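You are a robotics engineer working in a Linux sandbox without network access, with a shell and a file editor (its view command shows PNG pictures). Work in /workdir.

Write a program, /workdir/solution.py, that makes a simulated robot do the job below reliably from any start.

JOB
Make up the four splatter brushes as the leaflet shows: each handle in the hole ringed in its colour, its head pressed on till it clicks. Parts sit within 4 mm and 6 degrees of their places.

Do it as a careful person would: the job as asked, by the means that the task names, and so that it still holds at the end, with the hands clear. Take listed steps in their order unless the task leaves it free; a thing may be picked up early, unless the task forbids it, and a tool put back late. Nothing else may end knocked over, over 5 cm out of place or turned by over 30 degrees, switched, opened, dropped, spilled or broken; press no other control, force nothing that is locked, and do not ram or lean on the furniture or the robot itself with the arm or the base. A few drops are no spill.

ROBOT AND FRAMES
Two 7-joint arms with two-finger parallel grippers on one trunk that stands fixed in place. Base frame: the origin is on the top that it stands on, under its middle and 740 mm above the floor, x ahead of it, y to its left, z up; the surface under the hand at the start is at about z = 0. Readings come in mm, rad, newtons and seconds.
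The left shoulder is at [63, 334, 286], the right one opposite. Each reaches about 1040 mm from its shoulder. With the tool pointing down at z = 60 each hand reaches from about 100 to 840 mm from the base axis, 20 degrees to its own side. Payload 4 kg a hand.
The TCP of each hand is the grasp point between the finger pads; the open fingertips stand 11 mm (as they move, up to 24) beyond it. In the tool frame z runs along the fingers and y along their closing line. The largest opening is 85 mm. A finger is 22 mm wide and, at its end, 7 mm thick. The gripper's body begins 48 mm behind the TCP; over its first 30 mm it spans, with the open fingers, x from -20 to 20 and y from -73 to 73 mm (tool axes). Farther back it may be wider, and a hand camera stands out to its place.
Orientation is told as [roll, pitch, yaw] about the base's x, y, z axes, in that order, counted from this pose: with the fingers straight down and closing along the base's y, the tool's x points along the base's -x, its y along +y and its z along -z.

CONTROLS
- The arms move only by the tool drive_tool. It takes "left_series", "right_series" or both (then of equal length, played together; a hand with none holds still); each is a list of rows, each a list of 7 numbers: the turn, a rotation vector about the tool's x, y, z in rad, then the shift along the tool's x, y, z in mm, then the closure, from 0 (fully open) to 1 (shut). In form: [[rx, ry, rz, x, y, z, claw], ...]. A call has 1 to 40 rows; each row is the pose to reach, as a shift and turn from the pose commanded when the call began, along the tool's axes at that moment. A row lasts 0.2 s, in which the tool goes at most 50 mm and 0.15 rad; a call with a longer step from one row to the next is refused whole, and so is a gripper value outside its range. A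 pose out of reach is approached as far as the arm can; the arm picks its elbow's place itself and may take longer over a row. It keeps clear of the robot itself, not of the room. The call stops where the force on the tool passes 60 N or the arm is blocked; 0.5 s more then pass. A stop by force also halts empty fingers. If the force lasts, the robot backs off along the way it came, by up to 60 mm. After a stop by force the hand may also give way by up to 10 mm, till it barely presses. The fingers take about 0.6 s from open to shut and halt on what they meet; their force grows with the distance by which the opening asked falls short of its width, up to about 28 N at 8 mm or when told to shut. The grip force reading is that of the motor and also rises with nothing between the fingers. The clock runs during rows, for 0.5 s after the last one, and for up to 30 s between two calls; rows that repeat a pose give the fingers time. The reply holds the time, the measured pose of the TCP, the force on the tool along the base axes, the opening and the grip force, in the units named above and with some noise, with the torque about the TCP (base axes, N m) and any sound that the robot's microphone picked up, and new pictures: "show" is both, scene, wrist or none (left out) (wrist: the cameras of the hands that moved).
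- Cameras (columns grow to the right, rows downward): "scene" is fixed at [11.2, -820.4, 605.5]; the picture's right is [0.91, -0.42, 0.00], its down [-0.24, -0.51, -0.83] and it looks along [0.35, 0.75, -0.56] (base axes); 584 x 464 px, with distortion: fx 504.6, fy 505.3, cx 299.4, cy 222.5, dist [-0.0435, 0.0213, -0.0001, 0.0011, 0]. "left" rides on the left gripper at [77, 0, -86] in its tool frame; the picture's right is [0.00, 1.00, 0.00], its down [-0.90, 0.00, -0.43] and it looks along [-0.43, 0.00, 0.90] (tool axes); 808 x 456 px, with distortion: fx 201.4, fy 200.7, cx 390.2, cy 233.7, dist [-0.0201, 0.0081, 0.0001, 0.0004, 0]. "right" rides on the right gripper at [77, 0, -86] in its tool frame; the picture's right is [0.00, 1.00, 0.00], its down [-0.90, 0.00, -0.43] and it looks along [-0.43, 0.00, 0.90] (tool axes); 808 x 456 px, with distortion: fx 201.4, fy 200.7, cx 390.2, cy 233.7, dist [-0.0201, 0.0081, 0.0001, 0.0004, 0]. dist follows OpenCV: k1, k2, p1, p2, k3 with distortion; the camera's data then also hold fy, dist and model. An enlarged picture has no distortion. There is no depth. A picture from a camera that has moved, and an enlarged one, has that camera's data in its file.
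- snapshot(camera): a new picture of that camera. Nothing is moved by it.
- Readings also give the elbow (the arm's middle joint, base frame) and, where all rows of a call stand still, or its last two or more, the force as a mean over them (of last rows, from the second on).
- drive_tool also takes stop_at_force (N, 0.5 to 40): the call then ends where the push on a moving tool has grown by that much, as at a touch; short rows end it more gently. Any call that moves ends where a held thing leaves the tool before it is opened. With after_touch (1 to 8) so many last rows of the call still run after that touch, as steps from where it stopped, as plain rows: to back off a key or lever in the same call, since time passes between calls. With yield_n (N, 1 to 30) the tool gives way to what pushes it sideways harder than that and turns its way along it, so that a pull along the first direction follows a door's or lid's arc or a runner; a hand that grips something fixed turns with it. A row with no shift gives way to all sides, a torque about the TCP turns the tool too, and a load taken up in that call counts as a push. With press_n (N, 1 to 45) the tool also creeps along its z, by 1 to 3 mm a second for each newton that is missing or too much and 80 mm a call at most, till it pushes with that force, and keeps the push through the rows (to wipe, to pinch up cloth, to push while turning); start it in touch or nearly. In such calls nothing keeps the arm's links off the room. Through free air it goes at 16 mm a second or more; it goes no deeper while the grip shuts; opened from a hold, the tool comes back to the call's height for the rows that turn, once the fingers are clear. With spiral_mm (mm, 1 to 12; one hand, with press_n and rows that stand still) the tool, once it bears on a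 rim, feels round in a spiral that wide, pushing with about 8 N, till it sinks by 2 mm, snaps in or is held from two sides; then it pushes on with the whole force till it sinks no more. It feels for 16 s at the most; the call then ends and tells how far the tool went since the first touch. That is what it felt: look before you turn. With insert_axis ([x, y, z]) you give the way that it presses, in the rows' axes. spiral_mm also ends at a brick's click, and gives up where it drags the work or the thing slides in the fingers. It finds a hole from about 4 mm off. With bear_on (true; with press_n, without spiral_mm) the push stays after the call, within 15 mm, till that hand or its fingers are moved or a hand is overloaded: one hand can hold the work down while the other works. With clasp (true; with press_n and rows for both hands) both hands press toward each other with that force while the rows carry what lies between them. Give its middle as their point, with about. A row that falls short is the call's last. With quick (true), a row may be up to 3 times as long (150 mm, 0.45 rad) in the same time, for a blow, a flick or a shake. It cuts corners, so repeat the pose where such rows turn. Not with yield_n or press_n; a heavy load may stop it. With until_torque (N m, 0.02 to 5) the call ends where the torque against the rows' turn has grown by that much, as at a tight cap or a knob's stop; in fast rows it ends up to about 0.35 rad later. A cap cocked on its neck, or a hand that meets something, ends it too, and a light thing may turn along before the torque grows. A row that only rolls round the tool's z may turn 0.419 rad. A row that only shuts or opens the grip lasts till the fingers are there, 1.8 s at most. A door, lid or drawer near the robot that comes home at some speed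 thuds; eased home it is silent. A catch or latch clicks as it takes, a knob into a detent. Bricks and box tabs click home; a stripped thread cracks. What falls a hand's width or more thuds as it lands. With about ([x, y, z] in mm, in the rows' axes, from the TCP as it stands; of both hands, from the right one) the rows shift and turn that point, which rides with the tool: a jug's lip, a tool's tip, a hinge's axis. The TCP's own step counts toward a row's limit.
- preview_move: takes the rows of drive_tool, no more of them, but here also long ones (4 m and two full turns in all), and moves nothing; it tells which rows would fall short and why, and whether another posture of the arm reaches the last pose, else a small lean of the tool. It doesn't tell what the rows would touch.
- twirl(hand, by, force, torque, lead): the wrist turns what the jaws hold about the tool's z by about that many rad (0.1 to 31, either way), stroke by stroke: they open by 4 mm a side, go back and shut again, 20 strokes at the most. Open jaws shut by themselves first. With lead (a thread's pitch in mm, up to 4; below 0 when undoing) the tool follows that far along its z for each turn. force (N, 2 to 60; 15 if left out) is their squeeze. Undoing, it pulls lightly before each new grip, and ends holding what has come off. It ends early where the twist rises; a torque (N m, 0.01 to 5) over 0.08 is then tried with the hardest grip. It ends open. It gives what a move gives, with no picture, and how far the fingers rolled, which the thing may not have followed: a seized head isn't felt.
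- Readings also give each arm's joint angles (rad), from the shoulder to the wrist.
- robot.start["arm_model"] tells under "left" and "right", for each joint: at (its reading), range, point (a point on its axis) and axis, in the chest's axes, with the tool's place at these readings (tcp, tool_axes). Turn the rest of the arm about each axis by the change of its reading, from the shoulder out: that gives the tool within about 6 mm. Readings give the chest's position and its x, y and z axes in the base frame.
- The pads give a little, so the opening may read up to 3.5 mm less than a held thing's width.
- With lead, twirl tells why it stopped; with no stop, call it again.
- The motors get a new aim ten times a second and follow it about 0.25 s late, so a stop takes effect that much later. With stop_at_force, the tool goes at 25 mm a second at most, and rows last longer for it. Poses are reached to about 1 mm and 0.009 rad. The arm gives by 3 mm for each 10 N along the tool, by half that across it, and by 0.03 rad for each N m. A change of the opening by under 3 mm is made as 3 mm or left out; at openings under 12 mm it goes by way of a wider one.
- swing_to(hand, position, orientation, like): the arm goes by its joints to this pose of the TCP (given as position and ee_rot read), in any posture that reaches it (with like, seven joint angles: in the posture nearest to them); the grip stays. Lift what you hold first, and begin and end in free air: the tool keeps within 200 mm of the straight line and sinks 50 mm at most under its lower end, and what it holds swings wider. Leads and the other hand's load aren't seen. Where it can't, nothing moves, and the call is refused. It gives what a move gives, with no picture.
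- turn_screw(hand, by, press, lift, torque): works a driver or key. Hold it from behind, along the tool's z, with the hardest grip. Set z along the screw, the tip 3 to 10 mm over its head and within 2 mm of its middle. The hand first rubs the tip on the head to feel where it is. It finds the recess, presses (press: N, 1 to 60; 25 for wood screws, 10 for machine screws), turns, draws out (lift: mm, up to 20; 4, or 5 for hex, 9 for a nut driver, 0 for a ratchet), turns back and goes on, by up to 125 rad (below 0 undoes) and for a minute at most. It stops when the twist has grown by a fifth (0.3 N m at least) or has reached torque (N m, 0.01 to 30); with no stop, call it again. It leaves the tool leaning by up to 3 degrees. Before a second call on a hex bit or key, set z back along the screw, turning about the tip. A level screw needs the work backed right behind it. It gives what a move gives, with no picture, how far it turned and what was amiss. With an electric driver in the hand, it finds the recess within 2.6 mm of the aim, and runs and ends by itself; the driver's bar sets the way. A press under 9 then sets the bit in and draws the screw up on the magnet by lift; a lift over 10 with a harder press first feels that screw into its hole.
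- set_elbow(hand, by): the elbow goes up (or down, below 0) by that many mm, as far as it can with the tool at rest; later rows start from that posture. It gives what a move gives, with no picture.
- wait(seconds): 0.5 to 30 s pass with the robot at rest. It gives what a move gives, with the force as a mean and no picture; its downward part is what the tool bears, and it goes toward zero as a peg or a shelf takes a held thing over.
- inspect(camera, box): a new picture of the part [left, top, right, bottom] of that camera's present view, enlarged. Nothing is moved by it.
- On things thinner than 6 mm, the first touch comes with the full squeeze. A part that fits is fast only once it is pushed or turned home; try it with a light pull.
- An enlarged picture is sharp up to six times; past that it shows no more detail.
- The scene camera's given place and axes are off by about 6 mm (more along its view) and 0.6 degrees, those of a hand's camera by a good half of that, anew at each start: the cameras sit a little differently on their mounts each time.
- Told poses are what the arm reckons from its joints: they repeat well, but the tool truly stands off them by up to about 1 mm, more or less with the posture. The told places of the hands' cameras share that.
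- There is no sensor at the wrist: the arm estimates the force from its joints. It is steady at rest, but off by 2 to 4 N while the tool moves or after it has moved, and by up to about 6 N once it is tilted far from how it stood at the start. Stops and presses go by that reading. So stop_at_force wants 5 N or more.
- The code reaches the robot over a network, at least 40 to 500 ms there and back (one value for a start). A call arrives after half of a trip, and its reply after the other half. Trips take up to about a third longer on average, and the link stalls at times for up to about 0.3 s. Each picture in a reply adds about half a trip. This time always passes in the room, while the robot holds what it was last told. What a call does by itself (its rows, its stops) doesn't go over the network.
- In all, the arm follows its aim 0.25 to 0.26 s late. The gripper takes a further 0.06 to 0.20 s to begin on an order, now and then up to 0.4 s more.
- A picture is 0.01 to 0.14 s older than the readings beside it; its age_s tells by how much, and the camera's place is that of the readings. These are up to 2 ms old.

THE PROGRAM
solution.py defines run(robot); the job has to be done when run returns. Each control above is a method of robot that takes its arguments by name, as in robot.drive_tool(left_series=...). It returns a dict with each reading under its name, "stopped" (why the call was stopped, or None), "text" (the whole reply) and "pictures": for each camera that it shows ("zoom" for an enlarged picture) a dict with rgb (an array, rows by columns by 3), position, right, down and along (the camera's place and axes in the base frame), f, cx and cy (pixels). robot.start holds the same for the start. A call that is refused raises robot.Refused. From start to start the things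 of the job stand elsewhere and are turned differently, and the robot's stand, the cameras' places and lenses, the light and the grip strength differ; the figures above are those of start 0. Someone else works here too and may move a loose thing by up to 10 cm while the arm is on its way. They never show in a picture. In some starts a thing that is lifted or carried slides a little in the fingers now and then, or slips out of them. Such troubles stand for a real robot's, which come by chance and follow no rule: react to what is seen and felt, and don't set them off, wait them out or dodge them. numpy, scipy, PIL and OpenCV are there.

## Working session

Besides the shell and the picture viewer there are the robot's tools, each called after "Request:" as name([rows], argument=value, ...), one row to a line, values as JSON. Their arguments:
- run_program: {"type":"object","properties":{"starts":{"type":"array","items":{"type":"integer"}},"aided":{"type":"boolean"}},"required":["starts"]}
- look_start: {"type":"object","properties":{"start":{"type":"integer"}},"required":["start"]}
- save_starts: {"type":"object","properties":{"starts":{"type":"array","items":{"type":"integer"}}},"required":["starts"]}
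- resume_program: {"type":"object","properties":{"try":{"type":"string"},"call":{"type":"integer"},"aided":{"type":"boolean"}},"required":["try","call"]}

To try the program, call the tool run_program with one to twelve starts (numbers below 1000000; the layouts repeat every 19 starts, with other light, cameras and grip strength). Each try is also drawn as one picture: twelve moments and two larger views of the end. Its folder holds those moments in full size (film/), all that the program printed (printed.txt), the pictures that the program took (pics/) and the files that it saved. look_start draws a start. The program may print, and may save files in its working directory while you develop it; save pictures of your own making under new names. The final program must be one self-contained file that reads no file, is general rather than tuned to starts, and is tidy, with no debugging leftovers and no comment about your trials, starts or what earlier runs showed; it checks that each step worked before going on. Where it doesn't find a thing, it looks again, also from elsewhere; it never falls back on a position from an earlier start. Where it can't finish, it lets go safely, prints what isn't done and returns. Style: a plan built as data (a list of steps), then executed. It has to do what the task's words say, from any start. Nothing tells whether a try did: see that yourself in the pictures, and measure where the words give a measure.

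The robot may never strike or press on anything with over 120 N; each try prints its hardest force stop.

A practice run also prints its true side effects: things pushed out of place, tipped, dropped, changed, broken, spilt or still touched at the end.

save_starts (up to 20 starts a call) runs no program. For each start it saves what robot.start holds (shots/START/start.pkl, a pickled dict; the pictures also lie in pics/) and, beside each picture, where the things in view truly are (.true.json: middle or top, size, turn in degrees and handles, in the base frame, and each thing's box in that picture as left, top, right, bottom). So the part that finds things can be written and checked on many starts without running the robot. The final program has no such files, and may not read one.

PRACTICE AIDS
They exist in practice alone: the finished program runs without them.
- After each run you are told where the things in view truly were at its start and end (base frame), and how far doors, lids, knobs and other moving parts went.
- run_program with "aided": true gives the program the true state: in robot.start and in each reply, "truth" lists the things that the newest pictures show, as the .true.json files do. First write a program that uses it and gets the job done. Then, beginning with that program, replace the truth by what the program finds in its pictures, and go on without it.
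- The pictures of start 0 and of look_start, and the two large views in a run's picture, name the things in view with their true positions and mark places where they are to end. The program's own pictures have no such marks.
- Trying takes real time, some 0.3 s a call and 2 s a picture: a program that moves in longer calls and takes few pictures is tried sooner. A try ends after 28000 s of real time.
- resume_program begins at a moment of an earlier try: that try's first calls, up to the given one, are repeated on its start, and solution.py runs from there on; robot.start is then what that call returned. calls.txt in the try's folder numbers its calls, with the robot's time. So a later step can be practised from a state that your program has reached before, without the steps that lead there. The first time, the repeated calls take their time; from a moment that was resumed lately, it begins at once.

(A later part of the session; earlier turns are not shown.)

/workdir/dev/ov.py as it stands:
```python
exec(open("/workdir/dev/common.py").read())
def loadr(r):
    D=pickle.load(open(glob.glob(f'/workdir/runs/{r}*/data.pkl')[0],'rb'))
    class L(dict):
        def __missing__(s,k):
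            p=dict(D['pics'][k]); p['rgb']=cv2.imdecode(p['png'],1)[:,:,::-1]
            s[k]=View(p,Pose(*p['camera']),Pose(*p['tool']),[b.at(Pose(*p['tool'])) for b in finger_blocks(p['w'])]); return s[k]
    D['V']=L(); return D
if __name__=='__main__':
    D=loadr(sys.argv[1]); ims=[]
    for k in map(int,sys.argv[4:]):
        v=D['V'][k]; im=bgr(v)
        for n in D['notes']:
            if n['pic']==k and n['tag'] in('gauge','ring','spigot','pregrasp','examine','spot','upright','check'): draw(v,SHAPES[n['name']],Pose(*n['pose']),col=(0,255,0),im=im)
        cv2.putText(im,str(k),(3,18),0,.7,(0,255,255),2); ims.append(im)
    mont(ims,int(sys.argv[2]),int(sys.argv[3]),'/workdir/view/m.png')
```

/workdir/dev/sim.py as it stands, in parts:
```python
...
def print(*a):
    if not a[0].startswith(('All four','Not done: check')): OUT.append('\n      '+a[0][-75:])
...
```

```bash
cd /workdir && cat src/e_arm.py src/f_cell.py; cat dev/trace.py dev/faults.py
```

```text
# ---------------------------------------------------------------- the arms

CAMERA = Pose(np.array([77.0, 0.0, -86.0]), turn([0, -0.4445, 0]) @ turn(np.pi / 2 * UP))
PAD_HALF, PAD_TIP, PAD_THICK = 11.0, 23.9, 6.7
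FULL_OPENING = 85.0
# The arms keep to one family of postures: the elbow out in front and the wrist bent.
USUAL_RANGE = (np.array([-2.5, -0.3, -2.3, -np.pi, -np.pi, 0.13, -np.pi]), np.array([2.5, np.pi, 2.3] + 4 * [np.pi]))
SWING_ROOM = 12.0
JOINT_WEIGHTS = np.array([1.5, 1.5, 1, 1, 0.7, 0.8, 0.4])


def hand_balls(opening):
    """Balls (x, y, z, radius in the tool frame) that cover the hand behind its finger pads."""
    y = opening / 2
    side = [(8, y + 12, -18, 13), (-8, y + 12, -18, 13), (8, y + 28, -36, 13), (-8, y + 28, -36, 13),
            (0, y / 4 + 51, -63, 16), (0, 22, -72, 25), (-40, 8, -93, 15), (-40, 8, -112, 15), (62, 25, -151, 25)]
    middle = [(0, 0, -105, 40), (0, 0, -145, 43), (0, 0, -190, 45), (0, 0, -235, 48), (0, 0, -280, 50),
              (83, 0, -98, 22), (58, 0, -112, 15)]
    return np.array(side + [(x, -y, z, r) for x, y, z, r in side] + middle, float)


def finger_blocks(opening):
    """What the fingers hide from the hand's own camera."""
    y = opening / 2
    parts = ((y + 3.3, 5, (11, 3.3, 19)), (y + 10, -5, (7.5, 4, 22)), (y + 24, -42, (20, 22, 29)))
    return [box((0, side * out, z), half, 0.7) for out, z, half in parts for side in (-1, 1)]


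def finger_points(shut, opening):
    """Points on the fingers, on their way from an opening to the width at which they shut."""
    inner, outer = shut / 2, opening / 2 + PAD_THICK
    across, out = np.linspace(-PAD_HALF, PAD_HALF, 7), np.linspace(inner, outer, 5)
    side = [(x, y, PAD_TIP) for x in across for y in out]
    side += [(x, y, z) for x in (-PAD_HALF, PAD_HALF) for y in out[::2] for z in (20, 16, 11, 5, -3, -12)]
    side += [(x, outer + 6.5, z) for x in (-7.5, 0, 7.5) for z in (17, 10, 0)]
    return np.vstack([side, np.array(side) * [1, -1, 1]])


class Chain:
    """Kinematics of one arm, for many postures at once."""

    def __init__(self, start, hand):
        model = start["arm_model"][hand]
        chest = Pose(np.array(start["chest position"]), np.array(start["chest axes"]).T)
        self.home, (self.low, self.high) = np.array(model["at"]), np.clip(np.array(model["range"]).T, *USUAL_RANGE)
        self.points, self.axes = chest.out(model["point"]), unit(np.array(model["axis"]) @ chest.R.T)
        self.tool = chest @ Pose(np.array(model["tcp"]), Rotation.from_matrix(model["tool_axes"]).inv().as_matrix())
        self.skews = np.array([np.cross(np.eye(3), axis) for axis in self.axes])

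    def forward(self, postures):
        """Tool places and axes, and the points and axes of the joints."""
        change = np.atleast_2d(postures) - self.home
        R, t = np.tile(np.eye(3), (len(change), 1, 1)), np.zeros((len(change), 3))
        points, axes = np.empty((2, len(change), 7, 3))
        for j, skew in enumerate(self.skews):
            points[:, j], axes[:, j] = R @ self.points[j] + t, R @ self.axes[j]
            angle = change[:, j, None, None]
            R = R @ (np.eye(3) + np.sin(angle) * skew + (1 - np.cos(angle)) * (skew @ skew))
            t = points[:, j] - R @ self.points[j]
        return R @ self.tool.p + t, R @ self.tool.R, points, axes

    def solve(self, goal, seeds, rounds=40):
        """Postures near the seeds that give the goal, and which of them do."""
        postures = np.array(seeds, float)
        for _ in range(rounds):
            p, R, points, axes = self.forward(postures)
            error = np.hstack([(goal.p - p) / 300, turn_between(R, goal.R)])
            if np.abs(error).max() < 1e-4:
                break
            effect = np.concatenate([cross(axes, p[:, None] - points) / 300, axes], 2)
            damped = effect.transpose(0, 2, 1) @ effect + 0.002 * np.eye(6)
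            step = (effect @ np.linalg.solve(damped, error[..., None]))[..., 0]
            step /= np.maximum(1, 2 * np.abs(step).max(1, keepdims=True))
            postures = np.clip(postures + step, self.low + 0.12, self.high - 0.12)
        return postures, np.abs(error).max(1) < 1e-3

    def room(self, postures, blocks, balls):
        """How far each posture keeps the arm, and the balls that ride on the tool, from everything."""
        p, R, points, _ = self.forward(postures)
        shoulder, elbow, wrist = points[:, 1, None], points[:, 3, None], points[:, 5, None]
        upper = shoulder + (elbow - shoulder) * np.array([0.4, 0.6, 0.8, 1.0])[:, None]
        lower = elbow + (wrist - elbow) * np.array([0.2, 0.4, 0.6, 0.8, 1.0])[:, None]
        hand = p[:, None] + balls[:, :3] @ R.transpose(0, 2, 1)
        column = rod(self.points[0] * [1, 1, 0], self.points[0] + 120 * UP, 54)
        outside = clearance(blocks + [column], np.concatenate([upper, lower, hand], 1), np.r_[[62] * 9, balls[:, 3]])
        inside = np.linalg.norm(hand[:, :, None] - upper[:, None], axis=-1) - balls[:, 3, None] - 60
        return np.minimum(outside, inside.min((1, 2)))


class Arm:
    """One arm with its hand and camera.

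    load names the part in the hand, held is its pose there and hold the grip it was taken with.
    """

    def __init__(self, robot, hand):
        self.robot, self.hand = robot, hand
        self.side = 1 if hand == "left" else -1
        self.chain = Chain(robot.start, hand)
        self.lens = robot.start["pictures"][hand]
        self.reply = robot.start
        self.aim = self.pose
        self.mount, self.mat = CAMERA, None
        self.opening = FULL_OPENING
        self.load = self.held = self.hold = None
        self.deliveries, self.clicked = 0, False
        self.parked = []
        self.rng = np.random.default_rng(0)

    def read(self, name):
        return np.array(self.reply[f"{self.hand}_{name}"], float)

    @property
    def pose(self):
        return Pose(self.read("position"), Rotation.from_euler("xyz", self.read("ee_rot")).as_matrix() @ TOOL_DOWN)

    @property
    def posture(self):
        return self.read("joint angles")

    @property
    def width(self):
        return float(self.read("grip_width"))

    def blocks(self):
        """This arm as an obstacle to the other."""
        points, tool = self.chain.forward(self.posture)[2][0], self.pose
        joints = [points[0] * [1, 1, 0], points[1], points[3], points[5], tool.along(-100)]
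        return [rod(a, b, 62) for a, b in zip(joints, joints[1:])] + [box((25, 0, -80), (70, 65, 95), 15).at(tool)]

    def balls(self):
        fingers = [(0, side * (self.width / 2 + 5), z, 12.5) for side in (-1, 1) for z in (0, 14)]
        load = SHAPES[self.load].balls(self.held) if self.load else ()
        return np.vstack([hand_balls(self.width), *fingers, *load])

    def drive(self, rows, **options):
        rows = [[*map(float, row), float(1 - self.opening / FULL_OPENING)] for row in rows]
        self.reply = self.robot.drive_tool(**{f"{self.hand}_series": rows}, **options)
        self.clicked |= bool(re.search("heard:.*(snap|click)", self.reply["text"]))
        return self.reply["stopped"]

    def slide(self, goal, step=15.0, **options):
        """Go straight from the pose last commanded to a new one; tells why the arm stopped short, if it did."""
        start = self.aim
        move = np.r_[start.R.T @ turn_between(start.R, goal.R), start.into(goal.p)]
        count = int(np.clip(np.ceil(max(np.linalg.norm(move[3:]) / step, np.linalg.norm(move[:3]) / 0.1)), 1, 40))
        stopped = self.drive(move * np.arange(1, count + 1)[:, None] / count, **options)
        if stopped:
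            move *= np.clip(start.into(self.pose.p) @ move[3:] / (move[3:] @ move[3:] + 1e-6), 0, 1)
        self.aim = start @ Pose(move[3:], turn(move[:3]))
        return stopped

    def at(self, goal):
        return np.linalg.norm(goal.p - self.pose.p) < 1.2 and np.linalg.norm(turn_between(self.pose.R, goal.R)) < 0.015

    def glide(self, goal):
        """Go straight to a pose through what should be free air."""
        for _ in range(2):
            stopped = self.slide(goal, step=8.0, stop_at_force=12)
            if stopped:
                raise Trouble(f"the {self.hand} hand was stopped: {stopped}")
            if self.at(goal):
                return
            self.aim = self.pose
        if np.linalg.norm(goal.p - self.pose.p) > 3:
            raise OutOfReach(f"the {self.hand} hand fell short")

    def grip(self, opening):
        self.opening = float(np.clip(opening, 0, FULL_OPENING))
        self.drive(np.zeros((3, 6)))

    def reach(self, poses, blocks, balls, start=None, margin=6.0, spare=0.15):
        """The cheapest posture at the first pose from which the arm can follow the rest, and its cost."""
        chain, start = self.chain, self.posture if start is None else start
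        if max(np.linalg.norm(pose.along(-309) - chain.points[1]) for pose in poses) > 725:
            return None, np.inf
        seeds = [start, start + self.rng.normal(0, 0.6, (20, 7)), self.rng.uniform(chain.low, chain.high, (70, 7))]
        first, good = chain.solve(poses[0], np.vstack(seeds))
        first = now = first[good]
        cost = 0.5 * (np.abs(first - start) * JOINT_WEIGHTS).sum(1)
        for pose, least in zip(poses, [max(margin, SWING_ROOM)] + [margin] * len(poses)):
            if not len(first):
                break
            now, good = chain.solve(pose, now, 12)
            slack, room = np.minimum(now - chain.low, chain.high - now), chain.room(now, blocks, balls)
            elbow = chain.forward(now)[2][:, 3, 2]
            cost = cost + (8 * np.maximum(0.45 - slack, 0).sum(1) + np.maximum(600 - elbow, 0) / 70
                           + 5 * np.maximum(0.45 - now[:, 3], 0) + np.maximum(25 - room, 0) / 12) / len(poses)
            good &= (room > least) & (slack.min(1) > spare)
            first, now, cost = first[good], now[good], cost[good]
        return (first[cost.argmin()], cost.min()) if len(first) else (None, np.inf)

    def route(self, goal, blocks, balls):
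        """Postures to pass through so that the swing to a posture stays in free air."""
        chain, ends = self.chain, np.array([self.posture, goal])
        tight, tools = chain.room(ends, blocks, balls) - 3, chain.forward(ends)[0]

        def free(a, b):
            path = np.linspace(a, b, int(np.abs(b - a).max() / 0.05) + 2)
            gone = np.linalg.norm(chain.forward(path)[0][:, None] - tools, axis=2)
            return (chain.room(path, blocks, balls) > np.minimum((tight + 0.2 * gone).min(1), 25)).all()

        if free(*ends):
            return [goal]
        share = np.clip(self.rng.uniform(-0.3, 1.3, (600, 1)), 0, 1)
        scatter = self.rng.uniform(0, 0.6, (600, 1)) * self.rng.normal(0, 1, (600, 7))
        stops = ends[0] + share * (goal - ends[0]) + scatter
        places = tools[0] + share * (tools[1] - tools[0]) + self.rng.uniform((-100, -80, -30), (150, 80, 280), (600, 3))
        stops, _ = chain.solve(Pose(places, chain.forward(stops)[1]), stops, 6)
        stops = np.clip(stops, chain.low + 0.15, chain.high - 0.15)
        p, R, _, _ = chain.forward(stops)
        over_table = (p[:, 0] > 130) & (p[:, 2] < 500) & (R[:, 2, 2] < 0.1)
        stops = np.vstack([ends, stops[over_table & (chain.room(stops, blocks, balls) > 30)][:250]])
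        costs = 0.3 + np.linalg.norm((stops[:, None] - stops) * JOINT_WEIGHTS, axis=2) ** 1.5
        tried = {}
        for _ in range(400):
            before = dijkstra(costs, indices=1, return_predecessors=True)[1]
            way = [0]
            while way[-1] > 1 or len(way) == 1:
                way.append(before[way[-1]])
            if way[-1] < 0:
                break
            for a, b in zip(way, way[1:]):
                tried[a, b] = tried.get((a, b)) or free(stops[a], stops[b])
                if not tried[a, b]:
                    costs[a, b] = costs[b, a] = np.inf
                    break
            else:
                for k in range(len(way) - 2, 0, -1):
                    if free(stops[way[k - 1]], stops[way[k + 1]]):
                        del way[k]
                return list(stops[way[1:]])
        raise Trouble("no free way for the arm")

    def swing(self, goal):
        """Go to a posture by the joints, in pieces that keep close to the way that was checked."""
        start = self.posture
        p, R, _, _ = self.chain.forward(np.linspace(start, goal, 9))
        widest, bow = np.abs(goal - start).max(), np.linalg.norm(p - np.linspace(p[0], p[-1], 9), axis=1).max()
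        if widest < 2.6 and bow < 45:
            angles = Rotation.from_matrix(R[-1] @ TOOL_DOWN).as_euler("xyz")
            try:
                self.reply = self.robot.swing_to(hand=self.hand, position=p[-1].tolist(),
                                                 orientation=angles.tolist(), like=goal.tolist())
            except self.robot.Refused as refusal:
                if widest < 0.5:
                    raise Trouble(f"the swing was refused: {refusal}") from refusal
            else:
                self.aim = self.pose
                if self.reply["stopped"]:
                    raise Trouble(f"the swing was stopped: {self.reply['stopped']}")
                return
        self.swing((start + goal) / 2)
        self.swing(goal)

    def zoom(self, frame):
        picture = self.robot.inspect(camera=self.hand, box=[int(edge) for edge in frame])["pictures"]["zoom"]
        tool = self.pose
        return View(picture, tool @ self.mount, tool, [block.at(tool) for block in finger_blocks(self.width)])

    def look(self, point, span):
        """An enlarged picture that shows at least span mm about a point."""
        size = np.array(self.lens["rgb"].shape[1::-1])
        seen = (self.pose @ self.mount).into(point)
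        half = size / size[1] * np.clip(self.lens["f"] * span / seen[2], size[1] / 6, size[1] - 2) / 2
        middle = np.clip(self.lens["f"] * seen[:2] / seen[2] + [self.lens["cx"], self.lens["cy"]], half, size - half)
        return self.zoom([*(middle - half), *(middle + half)])


# ---------------------------------------------------------------- the workplace

TABLE = box((400, 0, -50), (3000, 3000, 50))
TRUNK = (rod((0, 0, 0), (0, 0, 75), 62), box((-110, 0, 400), (75, 110, 400)))
UNSEEN = box((500, 0, 0), (380, 700, 280))
CLOSE_UP = 85.0
PARKING = ((260, 640, 420), (360, 560, 420), (140, 700, 440))


def down_at(point, yaw=0.0, roll=0.0):
    return Pose(np.array(point, float), turn([roll, 0, 0]) @ turn(yaw * UP) @ TOOL_DOWN)


@dataclass(frozen=True)
class Way:
    """Poses for the tool to pass through in straight lines; for work on a part: above it, near, there, away."""
    poses: tuple
    cost: float = 0.0
    opening: float = FULL_OPENING

    @property
    def there(self):
        return self.poses[2]


def choose(arm, ways, blocks, margin, limit=np.inf, later=lambda way: 0.0):
    """The cheapest way under a limit that the arm can follow: its cost, the way and the posture to begin it in.

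    later tells what a way will cost in the moves that come after it.
    """
    best = (limit, None, None)
    for way in sorted(ways, key=lambda way: way.cost):
        if way.cost + 0.6 < best[0]:
            posture, strain = arm.reach(way.poses, blocks, hand_balls(way.opening), margin=margin)
            cost = way.cost + 0.3 * strain
            if cost < best[0]:
                best = min(best, (cost + later(way), way, posture), key=lambda choice: choice[0])
    return best


class Cell:
    """The two arms, what is known of the things, and safe ways to move among them.

    places: the poses of the things, without the part in the hand; bare: the mat as last seen;
    fitted: handles seen in their holes and heads pressed home; misses: failed tries to grip each part;
    mishaps: what is worth another try, a fit that has too little to go on included.
    """

    def __init__(self, robot):
        self.arms = {hand: Arm(robot, hand) for hand in ("left", "right")}
        self.working = self.arms["left"]
        self.places, self.bare = {}, None
        self.fitted, self.misses = set(), Counter()
        self.troubles, self.upset, self.surveyed = 0, False, False
        self.mishaps = (Trouble, robot.Refused, ValueError)

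    def other(self, arm):
        return self.arms["left" if arm.hand == "right" else "right"]

    def use(self, arm):
        """Give an arm the table to itself."""
        self.park(self.other(arm))
        self.working = arm
        return arm

    def handy(self, arm, point):
        """Give the table to this arm, unless the other is much nearer to a point or alone can look at it."""
        def distance(either):
            return np.linalg.norm(point - either.chain.points[1]) - 150 * (either is arm)

        near, far = sorted(self.arms.values(), key=distance)
        return self.use(near if self.lookout(near, point) is not None else far)

    def in_stand(self):
        """The parts that stand in the stand or on a handle there."""
        return [name for name, pose in self.places.items() if name not in FIXTURES and is_upright(pose)
                and (np.abs(self.places["stand"].into(pose.p)[:2]) < (117, 31)).all()]

    def place_stand(self, stand):
        """Note a new place of the stand, and of what stands in it."""
        stand = Pose(stand.p * [1, 1, 0], stand.R)
        for name in self.in_stand():
            self.places[name] = stand @ self.places["stand"].inverse() @ self.places[name]
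        self.places["stand"] = stand

    def things(self, without=()):
        blocks = [block for name, pose in self.places.items() if name not in without
                  for block in SHAPES[name].blocks(pose)]
        beyond = WALL.at(self.places["leaflet"]) if "leaflet" in self.places else UNSEEN
        return [TABLE, *TRUNK, *blocks, beyond]

    def obstacles(self, arm):
        return self.things() + self.other(arm).blocks()

    def travel(self, arm, posture):
        for stop in arm.route(posture, self.obstacles(arm), arm.balls()):
            arm.swing(stop)

    def go(self, arm, ways, margin=6.0, **options):
        """Swing to the beginning of the best of some ways, and return that way."""
        _, way, posture = choose(arm, ways, self.obstacles(arm), margin, **options)
        if way is None:
            raise OutOfReach(f"the {arm.hand} hand cannot get there")
        self.travel(arm, posture)
        return way

    def park(self, arm):
        spots = [np.array(spot) * [1, arm.side, 1] for spot in PARKING]
        if min(np.linalg.norm(arm.pose.p - spot) for spot in spots) > 20:
            self.go(arm, [Way((down_at(spot, arm.side * 1.0),), 5.0 * rank) for rank, spot in enumerate(spots)])
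        arm.parked = arm.blocks()

    def lookout(self, arm, point, height=CLOSE_UP):
        """A posture with the hand above a point and room to roll the wrist all round, if the arm has one."""
        balls = arm.balls()
        outer = balls[(balls[:, :2] != 0).any(1) | (balls[:, 2] > 0)]
        swept = [np.column_stack([outer[:, :3] @ turn(roll * UP), outer[:, 3]]) for roll in np.arange(0.52, 6.2, 0.52)]
        blocks = self.things() + self.other(arm).parked
        away = unit((point - arm.chain.points[1]) * [1, 1, 0])
        leans = [np.zeros(3), 0.3 * away, -0.3 * away, 0.3 * heading(np.pi), 0.55 * away, -0.55 * away]
        choices = itertools.product(leans, (0, 50, 110))
        for lean, more in sorted(choices, key=lambda choice: 200 * np.linalg.norm(choice[0]) + choice[1]):
            R = turn(cross(UP, lean)) @ down_at(point, np.arctan2(-arm.pose.R[1, 0], -arm.pose.R[0, 0])).R
            pose = Pose(point - (height + more) * R[:, 2], R)
            posture, _ = arm.reach([pose], blocks, np.vstack([balls, *swept]), margin=15.0, spare=0.25)
            if posture is not None:
                return posture
        return None

    def views(self, arm, point, span, rolls=(-2.1, 0.0, 2.1), height=CLOSE_UP):
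        """Close pictures of a point from several sides, got by rolling the wrist above it."""
        posture, views = self.lookout(arm, point, height), []
        if posture is None:
            raise OutOfReach(f"the {arm.hand} hand cannot look there")
        for roll in sorted(rolls, reverse=bool(arm.posture[6] > 0)):
            self.travel(arm, np.r_[posture[:6], roll])
            views.append(arm.look(point, span))
        return views

import pickle, time, traceback
np.set_printoptions(precision=2, suppress=True, linewidth=200)
TRUE = {"brush stand": "stand", "handle board": "rack", "brush head board": "board", "brush leaflet": "leaflet"}
class Spy:
    def __init__(s, robot):
        s._r = robot; s.T = {}; s.start = robot.start; s.Refused = robot.Refused; s.n = 0; s.t = 0; s.pics = []; s.notes = []; s.see(robot.start)
    def see(s, r):
        for t in r.get("truth", []): s.T[TRUE.get(t["name"], t["name"].split()[0])] = t
    def __getattr__(s, name):
        f = getattr(s._r, name)
        def call(**k):
            try: r = f(**k)
            except s.Refused as e:
                h = k.get("hand"); print("REFUSED", name, e, {a: np.array(b) for a, b in k.items()}, "from", h and np.array(s.last[h + "_joint angles"]), h and s.last[h + "_position"]); raise
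            s.n += 1; s.t = r.get("t", s.t); s.see(r)
            if "t" in r and "left_position" in r: s.last = r
            if name == "swing_to":
                h = k["hand"]; dq = np.abs(np.array(r[h + "_joint angles"]) - k["like"]).max()
                if VERBOSE or dq > 0.3: print("   swing", s.n, h, np.array(k["position"]), np.array(k["like"]), "dq %.2f" % dq)
            if r.get("stopped") and "stop_at_force" not in k or r.get("stopped") and "as much as was asked" not in r["stopped"]: print("   STOPPED", s.n, name, r["stopped"])
            return r
        return call
def spy(robot):
    global SPY
    SPY = Spy(robot); return SPY
_zoom = Arm.zoom
def zoom(self, frame):
    v = _zoom(self, frame)
    SPY.pics.append(dict(n=SPY.n, hand=self.hand, png=cv2.imencode(".png", v.rgb.astype("u1")[:, :, ::-1])[1], f=v.f, cx=v.centre[0], cy=v.centre[1], w=self.width,
                         tool=(v.tool.p, v.tool.R), camera=(v.camera.p, v.camera.R), mat=self.mat, truth=dict(SPY.T)))
    return v
Arm.zoom = zoom
def note(tag, name, values, pose):
    SPY.notes.append(dict(tag=tag, name=name, values=values, pose=(pose.p, pose.R), pic=len(SPY.pics) - 1, n=SPY.n))
    if tag in QUIET: return
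    t = SPY.T.get(name); s = ""
    c = pose.p if name in FIXTURES else pose.along(SHAPES[name].length / 2)
    if t is not None:
        s = "err %s" % np.round(c - t["centre"], 1)[:2 if name in FIXTURES else 3] + " true tilt %s yaw %s" % (t["tilt"], t["yaw"])
    print("[%d p%d %.0fs] %s %s" % (SPY.n, len(SPY.pics) - 1, SPY.t, tag, name), np.round(np.array(values, float), 2), "at", np.round(c, 1),
          "tilt %.1f yaw %.1f" % (np.degrees(angle_between(pose.axis, UP)), np.degrees(yaw_of(pose))), s)
VERBOSE = False; QUIET = ("fixture", "sighted", "hover", "ring", "kind", "shine")
_slide = Arm.slide
def slide(self, goal, *a, **k):
    here = self.pose; r = _slide(self, goal, *a, **k)
    if VERBOSE or not r and np.linalg.norm(goal.p - self.pose.p) > 1.2: print("   slide", SPY.n, goal.p - here.p, "left", goal.p - self.pose.p, np.degrees(turn_between(self.pose.R, goal.R)), self.read("ft_force"))
    return r
Arm.slide = slide
_run = run
import sys, builtins
LOG = open("log.txt", "w"); BRIEF = []
def print(*a, **k):
    builtins.print(*a, file=LOG); LOG.flush()
    s = " ".join(map(str, a))
    if s.startswith(("Trouble", "Not done", "END", "Traceback", "REFUSED", "   STOPPED", "All four")): builtins.print("[%d] %s" % (SPY.n, s[-600:]))
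def run(robot):
    try:
        _run(robot)
    except Exception:
        print(traceback.format_exc())
    pickle.dump(dict(pics=SPY.pics, notes=SPY.notes), open("data.pkl", "wb"))
    print("END", SPY.n, "calls", len(SPY.pics), "pics", SPY.t, "s; cpu %.0f" % time.process_time())

FAULT = {"n": 0}
_carry = carry
def carry(cell, arm, targets, **options):
    key = ("drop", arm.load)
    if arm.load in ("red", "black") and key not in FAULT:
        FAULT[key] = 1
        if arm.load == "red":
            arm.glide(arm.pose.shifted(np.array([0, -110.0, 0])))
        else:
            arm.glide(arm.pose.shifted(np.array([-10, -15.0, -30])))
        arm.grip(30); arm.grip(0)
        print("Trouble FAULT dropped", arm.load)
    return _carry(cell, arm, targets, **options)
_locate = locate
def locate(cell, arm, name, seat):
    pose = _locate(cell, arm, name, seat)
    if name in ("blue", "stencil") and ("stand", name) not in FAULT and (name == "blue" or is_upright(pose)):
        FAULT["stand", name] = 1
        cell.place_stand(cell.places["stand"] @ level(-15, 55, 0, 0.25))
        print("Trouble FAULT stand belief moved")
    return pose
PLAN[:] = PLAN[:9]
```

```bash
cd /workdir && cat runs/045_start210/printed.txt; sed -n 160,260p runs/045_start210/calls.txt | cut -c1-200; ls runs/045_start210 runs/045_start210/pics | head -30; ls runs | tail -20
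```

```text
Trouble while trying to stand the yellow handle in its hole: the yellow handle does not go into its hole
Trouble while trying to stand the yellow handle in its hole: the yellow handle does not go into its hole
Trouble while trying to press the stencil head onto the blue handle: the stencil head is no longer where it was
All four brushes are made up.
160 487.9 s swing_to
161 491.2 s swing_to
162 494.6 s swing_to
163 498.0 s swing_to
164 501.4 s swing_to
165 504.4 s swing_to
166 506.8 s drive_tool
167 507.1 s inspect
168 509.9 s drive_tool
169 511.7 s drive_tool
170 514.9 s drive_tool
171 515.9 s drive_tool
172 519.5 s swing_to
173 524.0 s swing_to
174 526.1 s drive_tool
175 526.4 s inspect
176 527.7 s drive_tool
177 528.0 s inspect
178 529.9 s drive_tool
179 532.3 s drive_tool
180 533.5 s drive_tool
181 533.8 s inspect
182 535.7 s drive_tool
183 538.2 s drive_tool
184 539.4 s drive_tool
185 539.7 s inspect
186 541.6 s drive_tool
187 544.0 s drive_tool
188 545.2 s drive_tool
189 549.6 s drive_tool
190 555.1 s swing_to
191 560.6 s swing_to
192 560.9 s inspect
193 563.3 s swing_to
194 563.6 s inspect
195 572.0 s swing_to
196 579.9 s swing_to
197 580.2 s inspect
198 587.0 s swing_to
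199 591.0 s swing_to
200 592.4 s swing_to
201 594.5 s drive_tool
202 595.5 s drive_tool
203 595.8 s inspect
204 597.7 s drive_tool
205 600.2 s drive_tool
206 601.4 s drive_tool
207 601.7 s inspect
208 603.6 s drive_tool
209 606.1 s drive_tool
210 607.3 s drive_tool
211 607.6 s inspect
212 609.5 s drive_tool
213 610.5 s drive_tool
214 612.8 s drive_tool
215 614.0 s drive_tool
216 618.5 s drive_tool
217 623.6 s swing_to
218 627.0 s swing_to
219 630.0 s swing_to
220 630.3 s inspect
221 633.6 s swing_to
222 633.9 s inspect
223 639.6 s swing_to
224 639.9 s inspect
225 647.3 s swing_to
226 650.0 s swing_to
227 652.4 s drive_tool
228 652.7 s inspect
229 655.2 s drive_tool
230 658.9 s drive_tool
231 659.9 s drive_tool
232 661.5 s drive_tool
233 664.1 s drive_tool
234 665.9 s drive_tool
235 667.7 s drive_tool
236 670.4 s swing_to
237 673.1 s swing_to
238 675.4 s swing_to
239 677.4 s swing_to
240 677.7 s inspect
241 686.1 s swing_to
242 694.5 s swing_to
243 694.8 s inspect
244 698.1 s swing_to
245 698.4 s inspect
246 710.4 s swing_to
247 714.9 s swing_to
248 719.4 s swing_to
249 721.9 s swing_to
250 724.3 s swing_to
251 724.6 s inspect
252 731.8 s swing_to
253 732.2 s inspect
254 739.3 s swing_to
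255 739.6 s inspect
256 751.2 s swing_to
257 758.6 s swing_to
258 761.0 s drive_tool
259 761.3 s inspect
260 764.1 s drive_tool
runs/045_start210:
calls.txt
film
film.png
pics
printed.txt
solution.py

runs/045_start210/pics:
000_left.json
000_left.png
000_right.json
000_right.png
000_scene.json
000_scene.png
007_zoom.json
007_zoom.png
011_zoom.json
011_zoom.png
014_zoom.json
014_zoom.png
017_zoom.json
017_zoom.png
020_zoom.json
020_zoom.png
022_zoom.json
022_zoom.png
026_zoom.json
026_zoom.png
037_zoom.json
042_start117
043_start117
044_start114
044_start116
044_start117
044_start118
045_start200
045_start201
045_start202
045_start203
045_start204
045_start205
045_start206
045_start207
045_start208
045_start209
045_start210
045_start211
046_start210
047_start210
```

```bash
cd /workdir && ls runs/045_start210/pics | grep png | tr '\n' ' '; cat runs/046_start210/printed.txt; cat runs/047_start210/printed.txt; python - <<'P'
from PIL import Image
import glob
fs=[f'runs/045_start210/pics/{n}_zoom.png' for n in ('204','215','217','221','245','249')]
import os
fs=[f for f in fs if os.path.exists(f)]
ims=[Image.open(f) for f in fs]
print([ (f,i.size) for f,i in zip(fs,ims)])
W=Image.new('RGB',(808*2,456*3))
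for k,i in enumerate(ims): W.paste(i.resize((808,456)),((k%2)*808,(k//2)*456))
W.save('/tmp/m210.png')
P
```

```text
000_left.png 000_right.png 000_scene.png 007_zoom.png 011_zoom.png 014_zoom.png 017_zoom.png 020_zoom.png 022_zoom.png 026_zoom.png 037_zoom.png 041_zoom.png 045_zoom.png 048_zoom.png 051_zoom.png 053_zoom.png 056_zoom.png 059_zoom.png 062_zoom.png 068_zoom.png 071_zoom.png 073_zoom.png 077_zoom.png 087_zoom.png 098_zoom.png 101_zoom.png 104_zoom.png 107_zoom.png 110_zoom.png 112_zoom.png 122_zoom.png 131_zoom.png 133_zoom.png 149_zoom.png 151_zoom.png 153_zoom.png 157_zoom.png 159_zoom.png 161_zoom.png 165_zoom.png 173_zoom.png 184_zoom.png 186_zoom.png 188_zoom.png 191_zoom.png 194_zoom.png 196_zoom.png 206_zoom.png 215_zoom.png 217_zoom.png 221_zoom.png 225_zoom.png 233_zoom.png 235_zoom.png 239_zoom.png 245_zoom.png 249_zoom.png 253_zoom.png 264_zoom.png 266_zoom.png 268_zoom.png 273_zoom.png 285_zoom.png 289_zoom.png 291_zoom.png 298_zoom.png 300_zoom.png 302_zoom.png 306_zoom.png 315_zoom.png 317_zoom.png 333_zoom.png 335_zoom.png 337_zoom.png 345_zoom.png 348_zoom.png 350_zoom.png 354_zoom.png 357_zoom.png 360_zoom.png 362_zoom.png 364_zoom.png 366_zoom.png 368_zoom.png 370_zoom.png 373_zoom.png 375_zoom.png 377_zoom.png 379_zoom.png 381_zoom.png 383_zoom.png 385_zoom.png 389_zoom.png 398_zoom.png 408_zoom.png 412_zoom.png 415_zoom.png 419_zoom.png 427_zoom.png 441_zoom.png 443_zoom.png 445_zoom.png 448_zoom.png 450_zoom.png 452_zoom.png 455_zoom.png 463_zoom.png 466_zoom.png 469_zoom.png 471_zoom.png 473_zoom.png 475_zoom.png 477_zoom.png 480_zoom.png 483_zoom.png 489_zoom.png 499_zoom.png 502_zoom.png 506_zoom.png 510_zoom.png 518_zoom.png 529_zoom.png 533_zoom.png 536_zoom.png 539_zoom.png 547_zoom.png 561_zoom.png 564_zoom.png 567_zoom.png 570_zoom.png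 572_zoom.png 574_zoom.png 578_zoom.png 585_zoom.png 596_zoom.png 598_zoom.png 600_zoom.png 604_zoom.png 611_zoom.png 621_zoom.png 623_zoom.png 626_zoom.png 630_zoom.png 638_zoom.png 640_zoom.png 660_zoom.png 663_zoom.png 665_zoom.png 671_zoom.png 674_zoom.png 677_zoom.png 681_zoom.png 688_zoom.png 699_zoom.png 702_zoom.png 704_zoom.png 708_zoom.png 716_zoom.png 737_zoom.png 739_zoom.png 741_zoom.png 748_zoom.png 750_zoom.png 752_zoom.png 755_zoom.png 757_zoom.png 760_zoom.png 767_zoom.png 770_zoom.png 773_zoom.png [201] All four brushes are made up.
[201] END 201 calls 53 pics 604.2 s; cpu 57
{'stopped': "stopped in row 8 (right hand): the force on the tool changed by as much as was asked; the commanded pose now lies on the row's line, as far along as the tool got", 'right_position': [166.2, 179.9, 114.7], 'right_ee_rot': [-0.004, -0.843, -2.873], 'right_ft_force': [-1.0, -0.8, 0.3], 'right_moment': [0.25, -0.19, 0.29], 'right_grip_width': 13.7, 'right_gripper_force': 32.8, 'right_joint angles': [0.934, 1.15, -0.297, 0.922, -0.344, 1.669, -0.805], 'right_elbow': [291.9, -25.0, 460.0], "right joints allow a turn about the tool's z of": [2.443, -4.538]}
{'name': 'brush stand', 'centre': [200.0, 101.0, 26.0], 'size': [240.0, 84.0, 52.0], 'yaw': 126.0, 'tilt': 0, 'foot_top_z': [0.0, 52.0]}
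{'name': 'yellow brush handle', 'centre': [147.0, 175.0, 106.0], 'size': [14.0, 14.0, 107.0], 'yaw': -151.0, 'tilt': 7, 'foot_top_z': [51.0, 160.0]}
[('runs/045_start210/pics/215_zoom.png', (808, 455)), ('runs/045_start210/pics/217_zoom.png', (808, 455)), ('runs/045_start210/pics/221_zoom.png', (808, 455)), ('runs/045_start210/pics/245_zoom.png', (808, 455)), ('runs/045_start210/pics/249_zoom.png', (808, 455))]
```

View /tmp/m210.png

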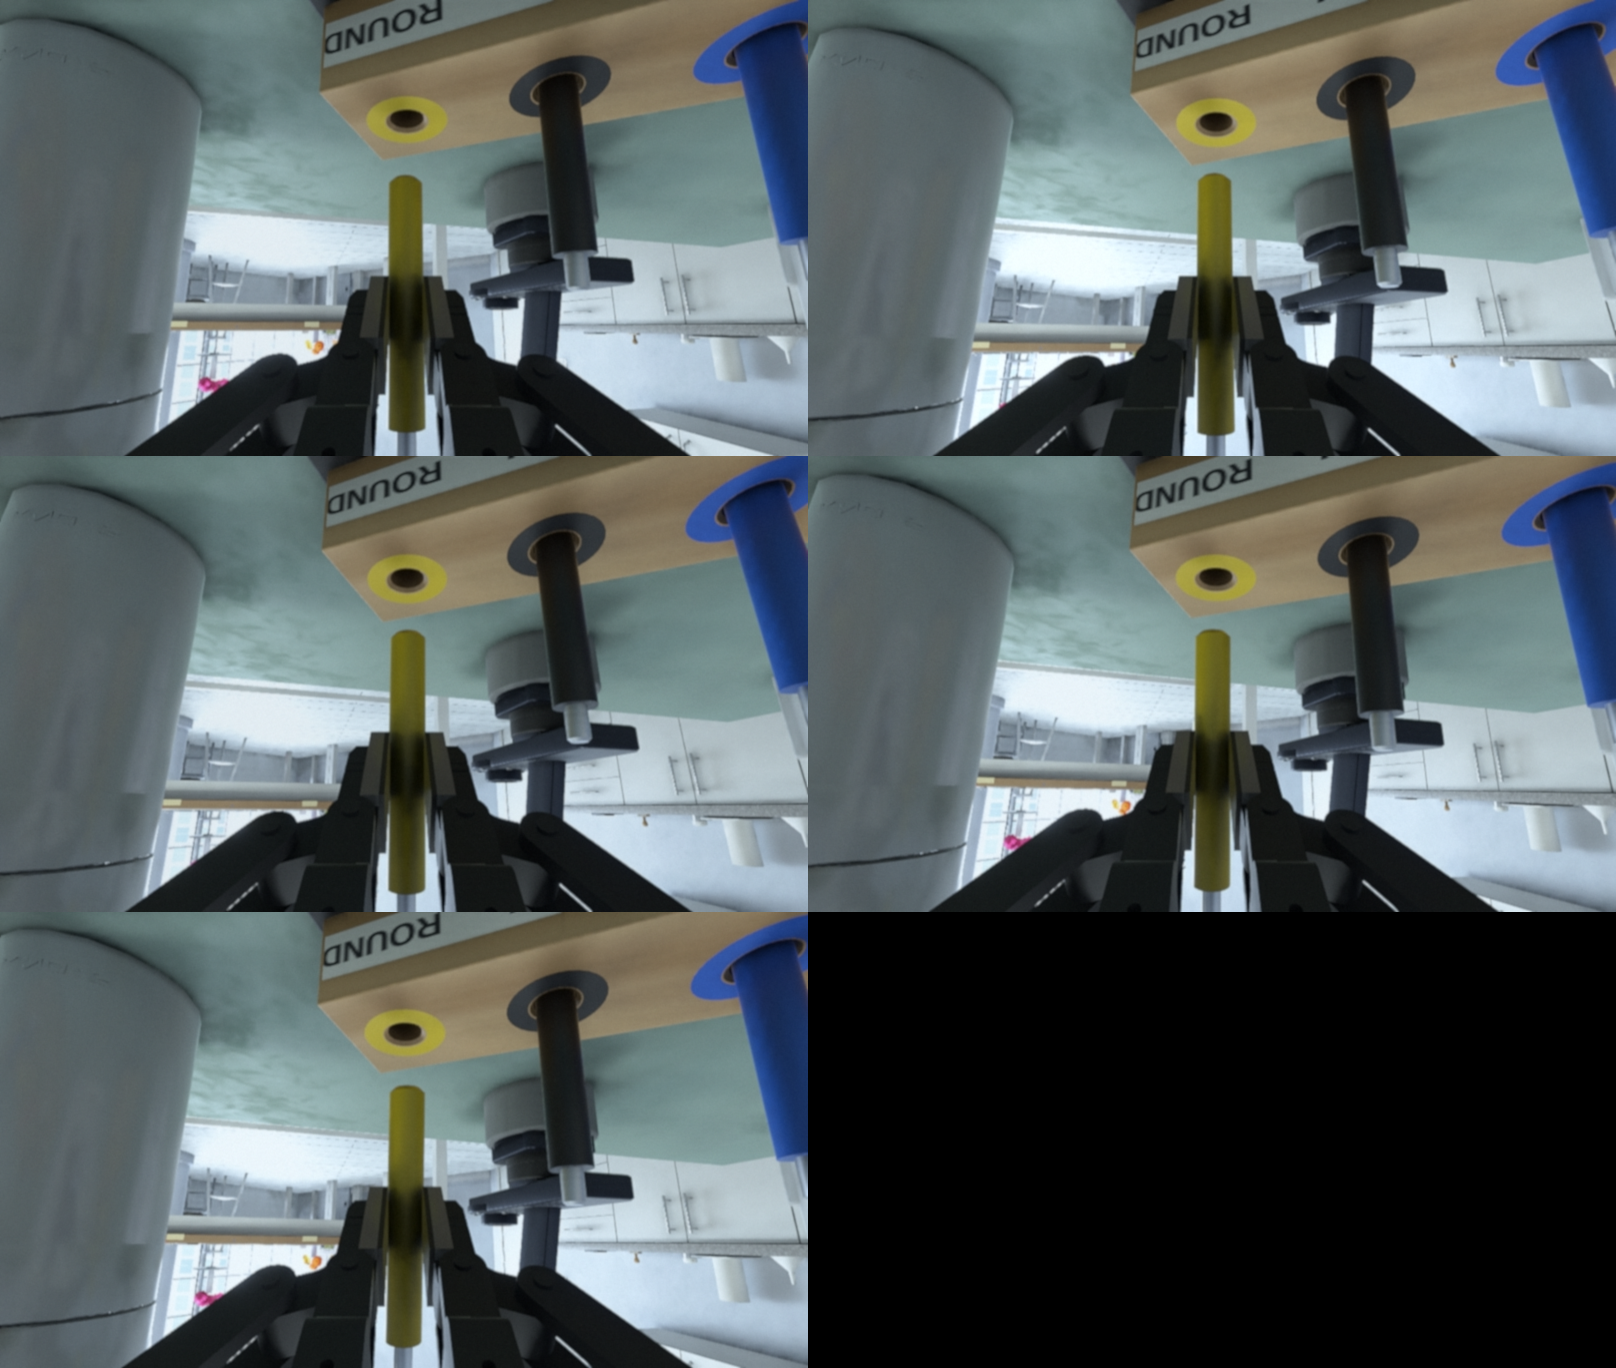

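```bash
cd /workdir && cat dev/base.py dev/load.py dev/ov2.py | head -120; for n in 007 011 014 017 020 022 026 037 206 215 217; do echo $n; cat runs/045_start210/pics/${n}_zoom.json | tr -d '\n ' | cut -c1-420; echo; done; head -40 runs/045_start210/calls.txt | tr '\n' ';'
```

```text
import numpy as np, cv2
from scipy.spatial.transform import Rotation as Rot
R0=np.diag([-1.,1,-1])
def unit(v):
    v=np.asarray(v,float); return v/np.linalg.norm(v)
def rot_of(rpy): return Rot.from_euler('xyz',rpy).as_matrix()@R0
def rpy_of(R): return Rot.from_matrix(R@R0.T).as_euler('xyz')
def frame(z,x):
    z=unit(z); x=unit(np.asarray(x,float)-z*np.dot(x,z)); return np.column_stack([x,np.cross(z,x),z])
class Arm:
    def __init__(s,robot,hand):
        s.robot=robot; s.hand=hand; s.last=robot.start; s.claw=0.
        s.p=np.array(robot.start[hand+'_position'],float); s.R=rot_of(robot.start[hand+'_ee_rot'])
    def sync(s):
        s.p=np.array(s.last[s.hand+'_position'],float); s.R=rot_of(s.last[s.hand+'_ee_rot'])
    def rows(s,p,R,claw,step=40,turn=.12):
        d=s.R.T@(np.asarray(p,float)-s.p); rv=Rot.from_matrix(s.R.T@R).as_rotvec()
        n=int(max(1,np.ceil(np.linalg.norm(d)/step),np.ceil(np.linalg.norm(rv)/turn)))
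        return [[*map(float,rv*k/n),*map(float,d*k/n),float(claw)] for k in range(1,n+1)]
    def move(s,p,R=None,claw=None,step=40,turn=.12,**kw):
        R=s.R if R is None else R
        if claw is not None: s.claw=claw
        r=s.rows(p,R,s.claw,step,turn)
        s.last=s.robot.drive_tool(**{s.hand+'_series':r},**kw)
        s.p=np.array(p,float); s.R=R
        if s.last['stopped']: print('stopped',s.last['stopped']); s.sync()
        return s.last
CAM_AT=np.array([77.,0,-86]); CAM_AX=np.array([[0,1,0],[-.9028,0,-.43],[-.43,0,.9028]])
def look(arm,pt,span):
    robot=arm.robot; s=robot.start['pictures'][arm.hand]
    p=np.array(arm.last[arm.hand+'_position']); R=rot_of(arm.last[arm.hand+'_ee_rot'])
    c=CAM_AX@(R.T@(np.asarray(pt,float)-p)-CAM_AT)
    u=s['f']*c[0]/c[2]+s['cx']; v=s['f']*c[1]/c[2]+s['cy']
    h=np.clip(s['f']*span/c[2]/2,38,227); w=h*808/456
    u=np.clip(u,w,808-w); v=np.clip(v,h,456-h)
    return robot.inspect(camera=arm.hand,box=[int(u-w),int(v-h),int(u+w),int(v+h)])['pictures']['zoom']
def yawed(a,tilt=0): return Rot.from_euler('z',a).as_matrix()@Rot.from_euler('y',tilt).as_matrix()@R0
import pickle,glob,cv2,numpy as np
def load(run):
    D=pickle.load(open(glob.glob(f'/workdir/runs/{run}/**/data.pkl',recursive=True)[0],'rb'))
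    for p in D['pics']: p['rgb']=cv2.imdecode(p['png'],1)[:,:,::-1].copy()
    return D
RUNS=['004_start0','004_start1']+[f'005_start{i}' for i in [2,3,5,9,10,12,13,14,15,16,17]]
def ortho(p,c,half,mm=.5,z=12):
    n=int(2*half/mm); g=(np.arange(n)-n/2)*mm
    X=c[0]-g[:,None]+0*g[None]; Y=c[1]-g[None]+0*g[:,None]
    P=np.stack([X,Y,0*X+z],-1)-p['position']
    w=P@p['along']; u=p['f']*(P@p['right'])/w+p['cx']; v=p['f']*(P@p['down'])/w+p['cy']
    return cv2.remap(p['rgb'],u.astype('f4'),v.astype('f4'),cv2.INTER_LINEAR)
__name__='x'
exec(open('/workdir/dev/ov.py').read())
D=loadr(sys.argv[1]); ims=[]; size=int(sys.argv[2])
for a in sys.argv[3:]:
    k,cnt=map(int,a.split(':')); n=[n for n in D['notes'] if n['pic']==k and n['tag'] in('gauge','pregrasp','examine','spot','upright','check')][0]
    P=Pose(*n['pose']); sh=SHAPES[n['name']]
    for j in range(k-cnt+1,k+1):
        v=D['V'][j]; c=v.project(P.along(sh.length*.6)); c=(float(int(c[0])),float(int(c[1])))
        ims+=[cv2.getRectSubPix(bgr(v),(size,size),c),cv2.getRectSubPix(draw(v,sh,P,col=(0,255,0)),(size,size),c)]
mont(ims,6,270,'/workdir/view/m.png')
007
{"position":[273.4,-230.4,485.5],"right":[-0.0041,1.0,-0.0011],"down":[0.903,0.0042,0.4297],"along":[0.4297,0.0009,-0.903],"f":340.8,"cx":404.8,"cy":401.3,"age_s":0.101}

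011
{"position":[272.7,204.1,482.0],"right":[0.0017,0.9558,0.294],"down":[0.9013,-0.1287,0.4135],"along":[0.4331,0.2643,-0.8617],"f":340.8,"cx":404.8,"cy":401.3,"age_s":0.088}

014
{"position":[140.5,49.2,212.6],"right":[-0.7095,0.7047,-0.0011],"down":[0.6356,0.6406,0.4311],"along":[0.3045,0.3051,-0.9024],"f":321.4,"cx":406.5,"cy":228.8,"age_s":0.08}

017
{"position":[175.4,177.3,211.9],"right":[0.9659,0.2589,-0.0015],"down":[0.2341,-0.871,0.4319],"along":[0.1105,-0.4176,-0.9019],"f":320.2,"cx":404.9,"cy":228.0,"age_s":0.111}

020
{"position":[268.9,83.3,212.1],"right":[-0.261,-0.9653,-0.0022],"down":[-0.8723,0.235,0.429],"along":[-0.4135,0.1139,-0.9033],"f":320.2,"cx":404.9,"cy":228.0,"age_s":0.082}

022
{"position":[255.5,150.9,337.7],"right":[0.6113,-0.7914,0.0039],"down":[-0.7163,-0.5512,0.428],"along":[-0.3365,-0.2644,-0.9038],"f":525.0,"cx":406.2,"cy":325.0,"age_s":0.088}

026
{"position":[121.2,124.8,337.2],"right":[0.2791,0.9603,0.0023],"down":[0.8662,-0.2527,0.431],"along":[0.4145,-0.1184,-0.9023],"f":522.1,"cx":406.3,"cy":325.7,"age_s":0.092}

037
{"position":[272.5,230.5,486.1],"right":[0.0019,1.0,-0.0014],"down":[0.904,-0.001,0.4278],"along":[0.4278,-0.0021,-0.9039],"f":340.8,"cx":404.8,"cy":401.3,"age_s":0.094}

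206
{"position":[288.0,355.6,184.2],"right":[0.8719,-0.3526,-0.3397],"down":[-0.4324,-0.8801,-0.1961],"along":[-0.2298,0.3179,-0.9198],"f":487.9,"cx":404.9,"cy":218.3,"age_s":0.11}

215
{"position":[277.8,209.7,133.9],"right":[0.2629,-0.9649,0.0018],"down":[-0.21,-0.0554,0.9762],"along":[-0.9417,-0.257,-0.2172],"f":348.9,"cx":402.1,"cy":248.9,"age_s":0.083}

217
{"position":[277.6,209.6,142.0],"right":[0.2618,-0.9651,0.0001],"down":[-0.2651,-0.0719,0.9615],"along":[-0.928,-0.2519,-0.2746],"f":355.5,"cx":403.1,"cy":248.5,"age_s":0.082}

1 1.3 s drive_tool;2 2.6 s drive_tool;3 5.9 s swing_to;4 11.5 s swing_to;5 11.8 s inspect;6 15.0 s swing_to;7 18.1 s swing_to;8 18.4 s inspect;9 24.4 s swing_to;10 24.7 s inspect;11 31.9 s swing_to;12 32.2 s inspect;13 39.5 s swing_to;14 39.8 s inspect;15 44.2 s swing_to;16 44.5 s inspect;17 52.0 s swing_to;18 52.3 s inspect;19 59.4 s swing_to;20 62.1 s swing_to;21 64.8 s swing_to;22 67.4 s swing_to;23 75.9 s swing_to;24 84.2 s swing_to;25 84.5 s inspect;26 88.0 s swing_to;27 91.2 s swing_to;28 91.5 s inspect;29 96.7 s swing_to;30 99.6 s swing_to;31 99.9 s inspect;32 107.0 s swing_to;33 107.3 s inspect;34 114.6 s swing_to;35 114.9 s inspect;36 119.3 s swing_to;37 119.6 s inspect;38 127.0 s swing_to;39 127.3 s inspect;40 136.2 s swing_to;
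```

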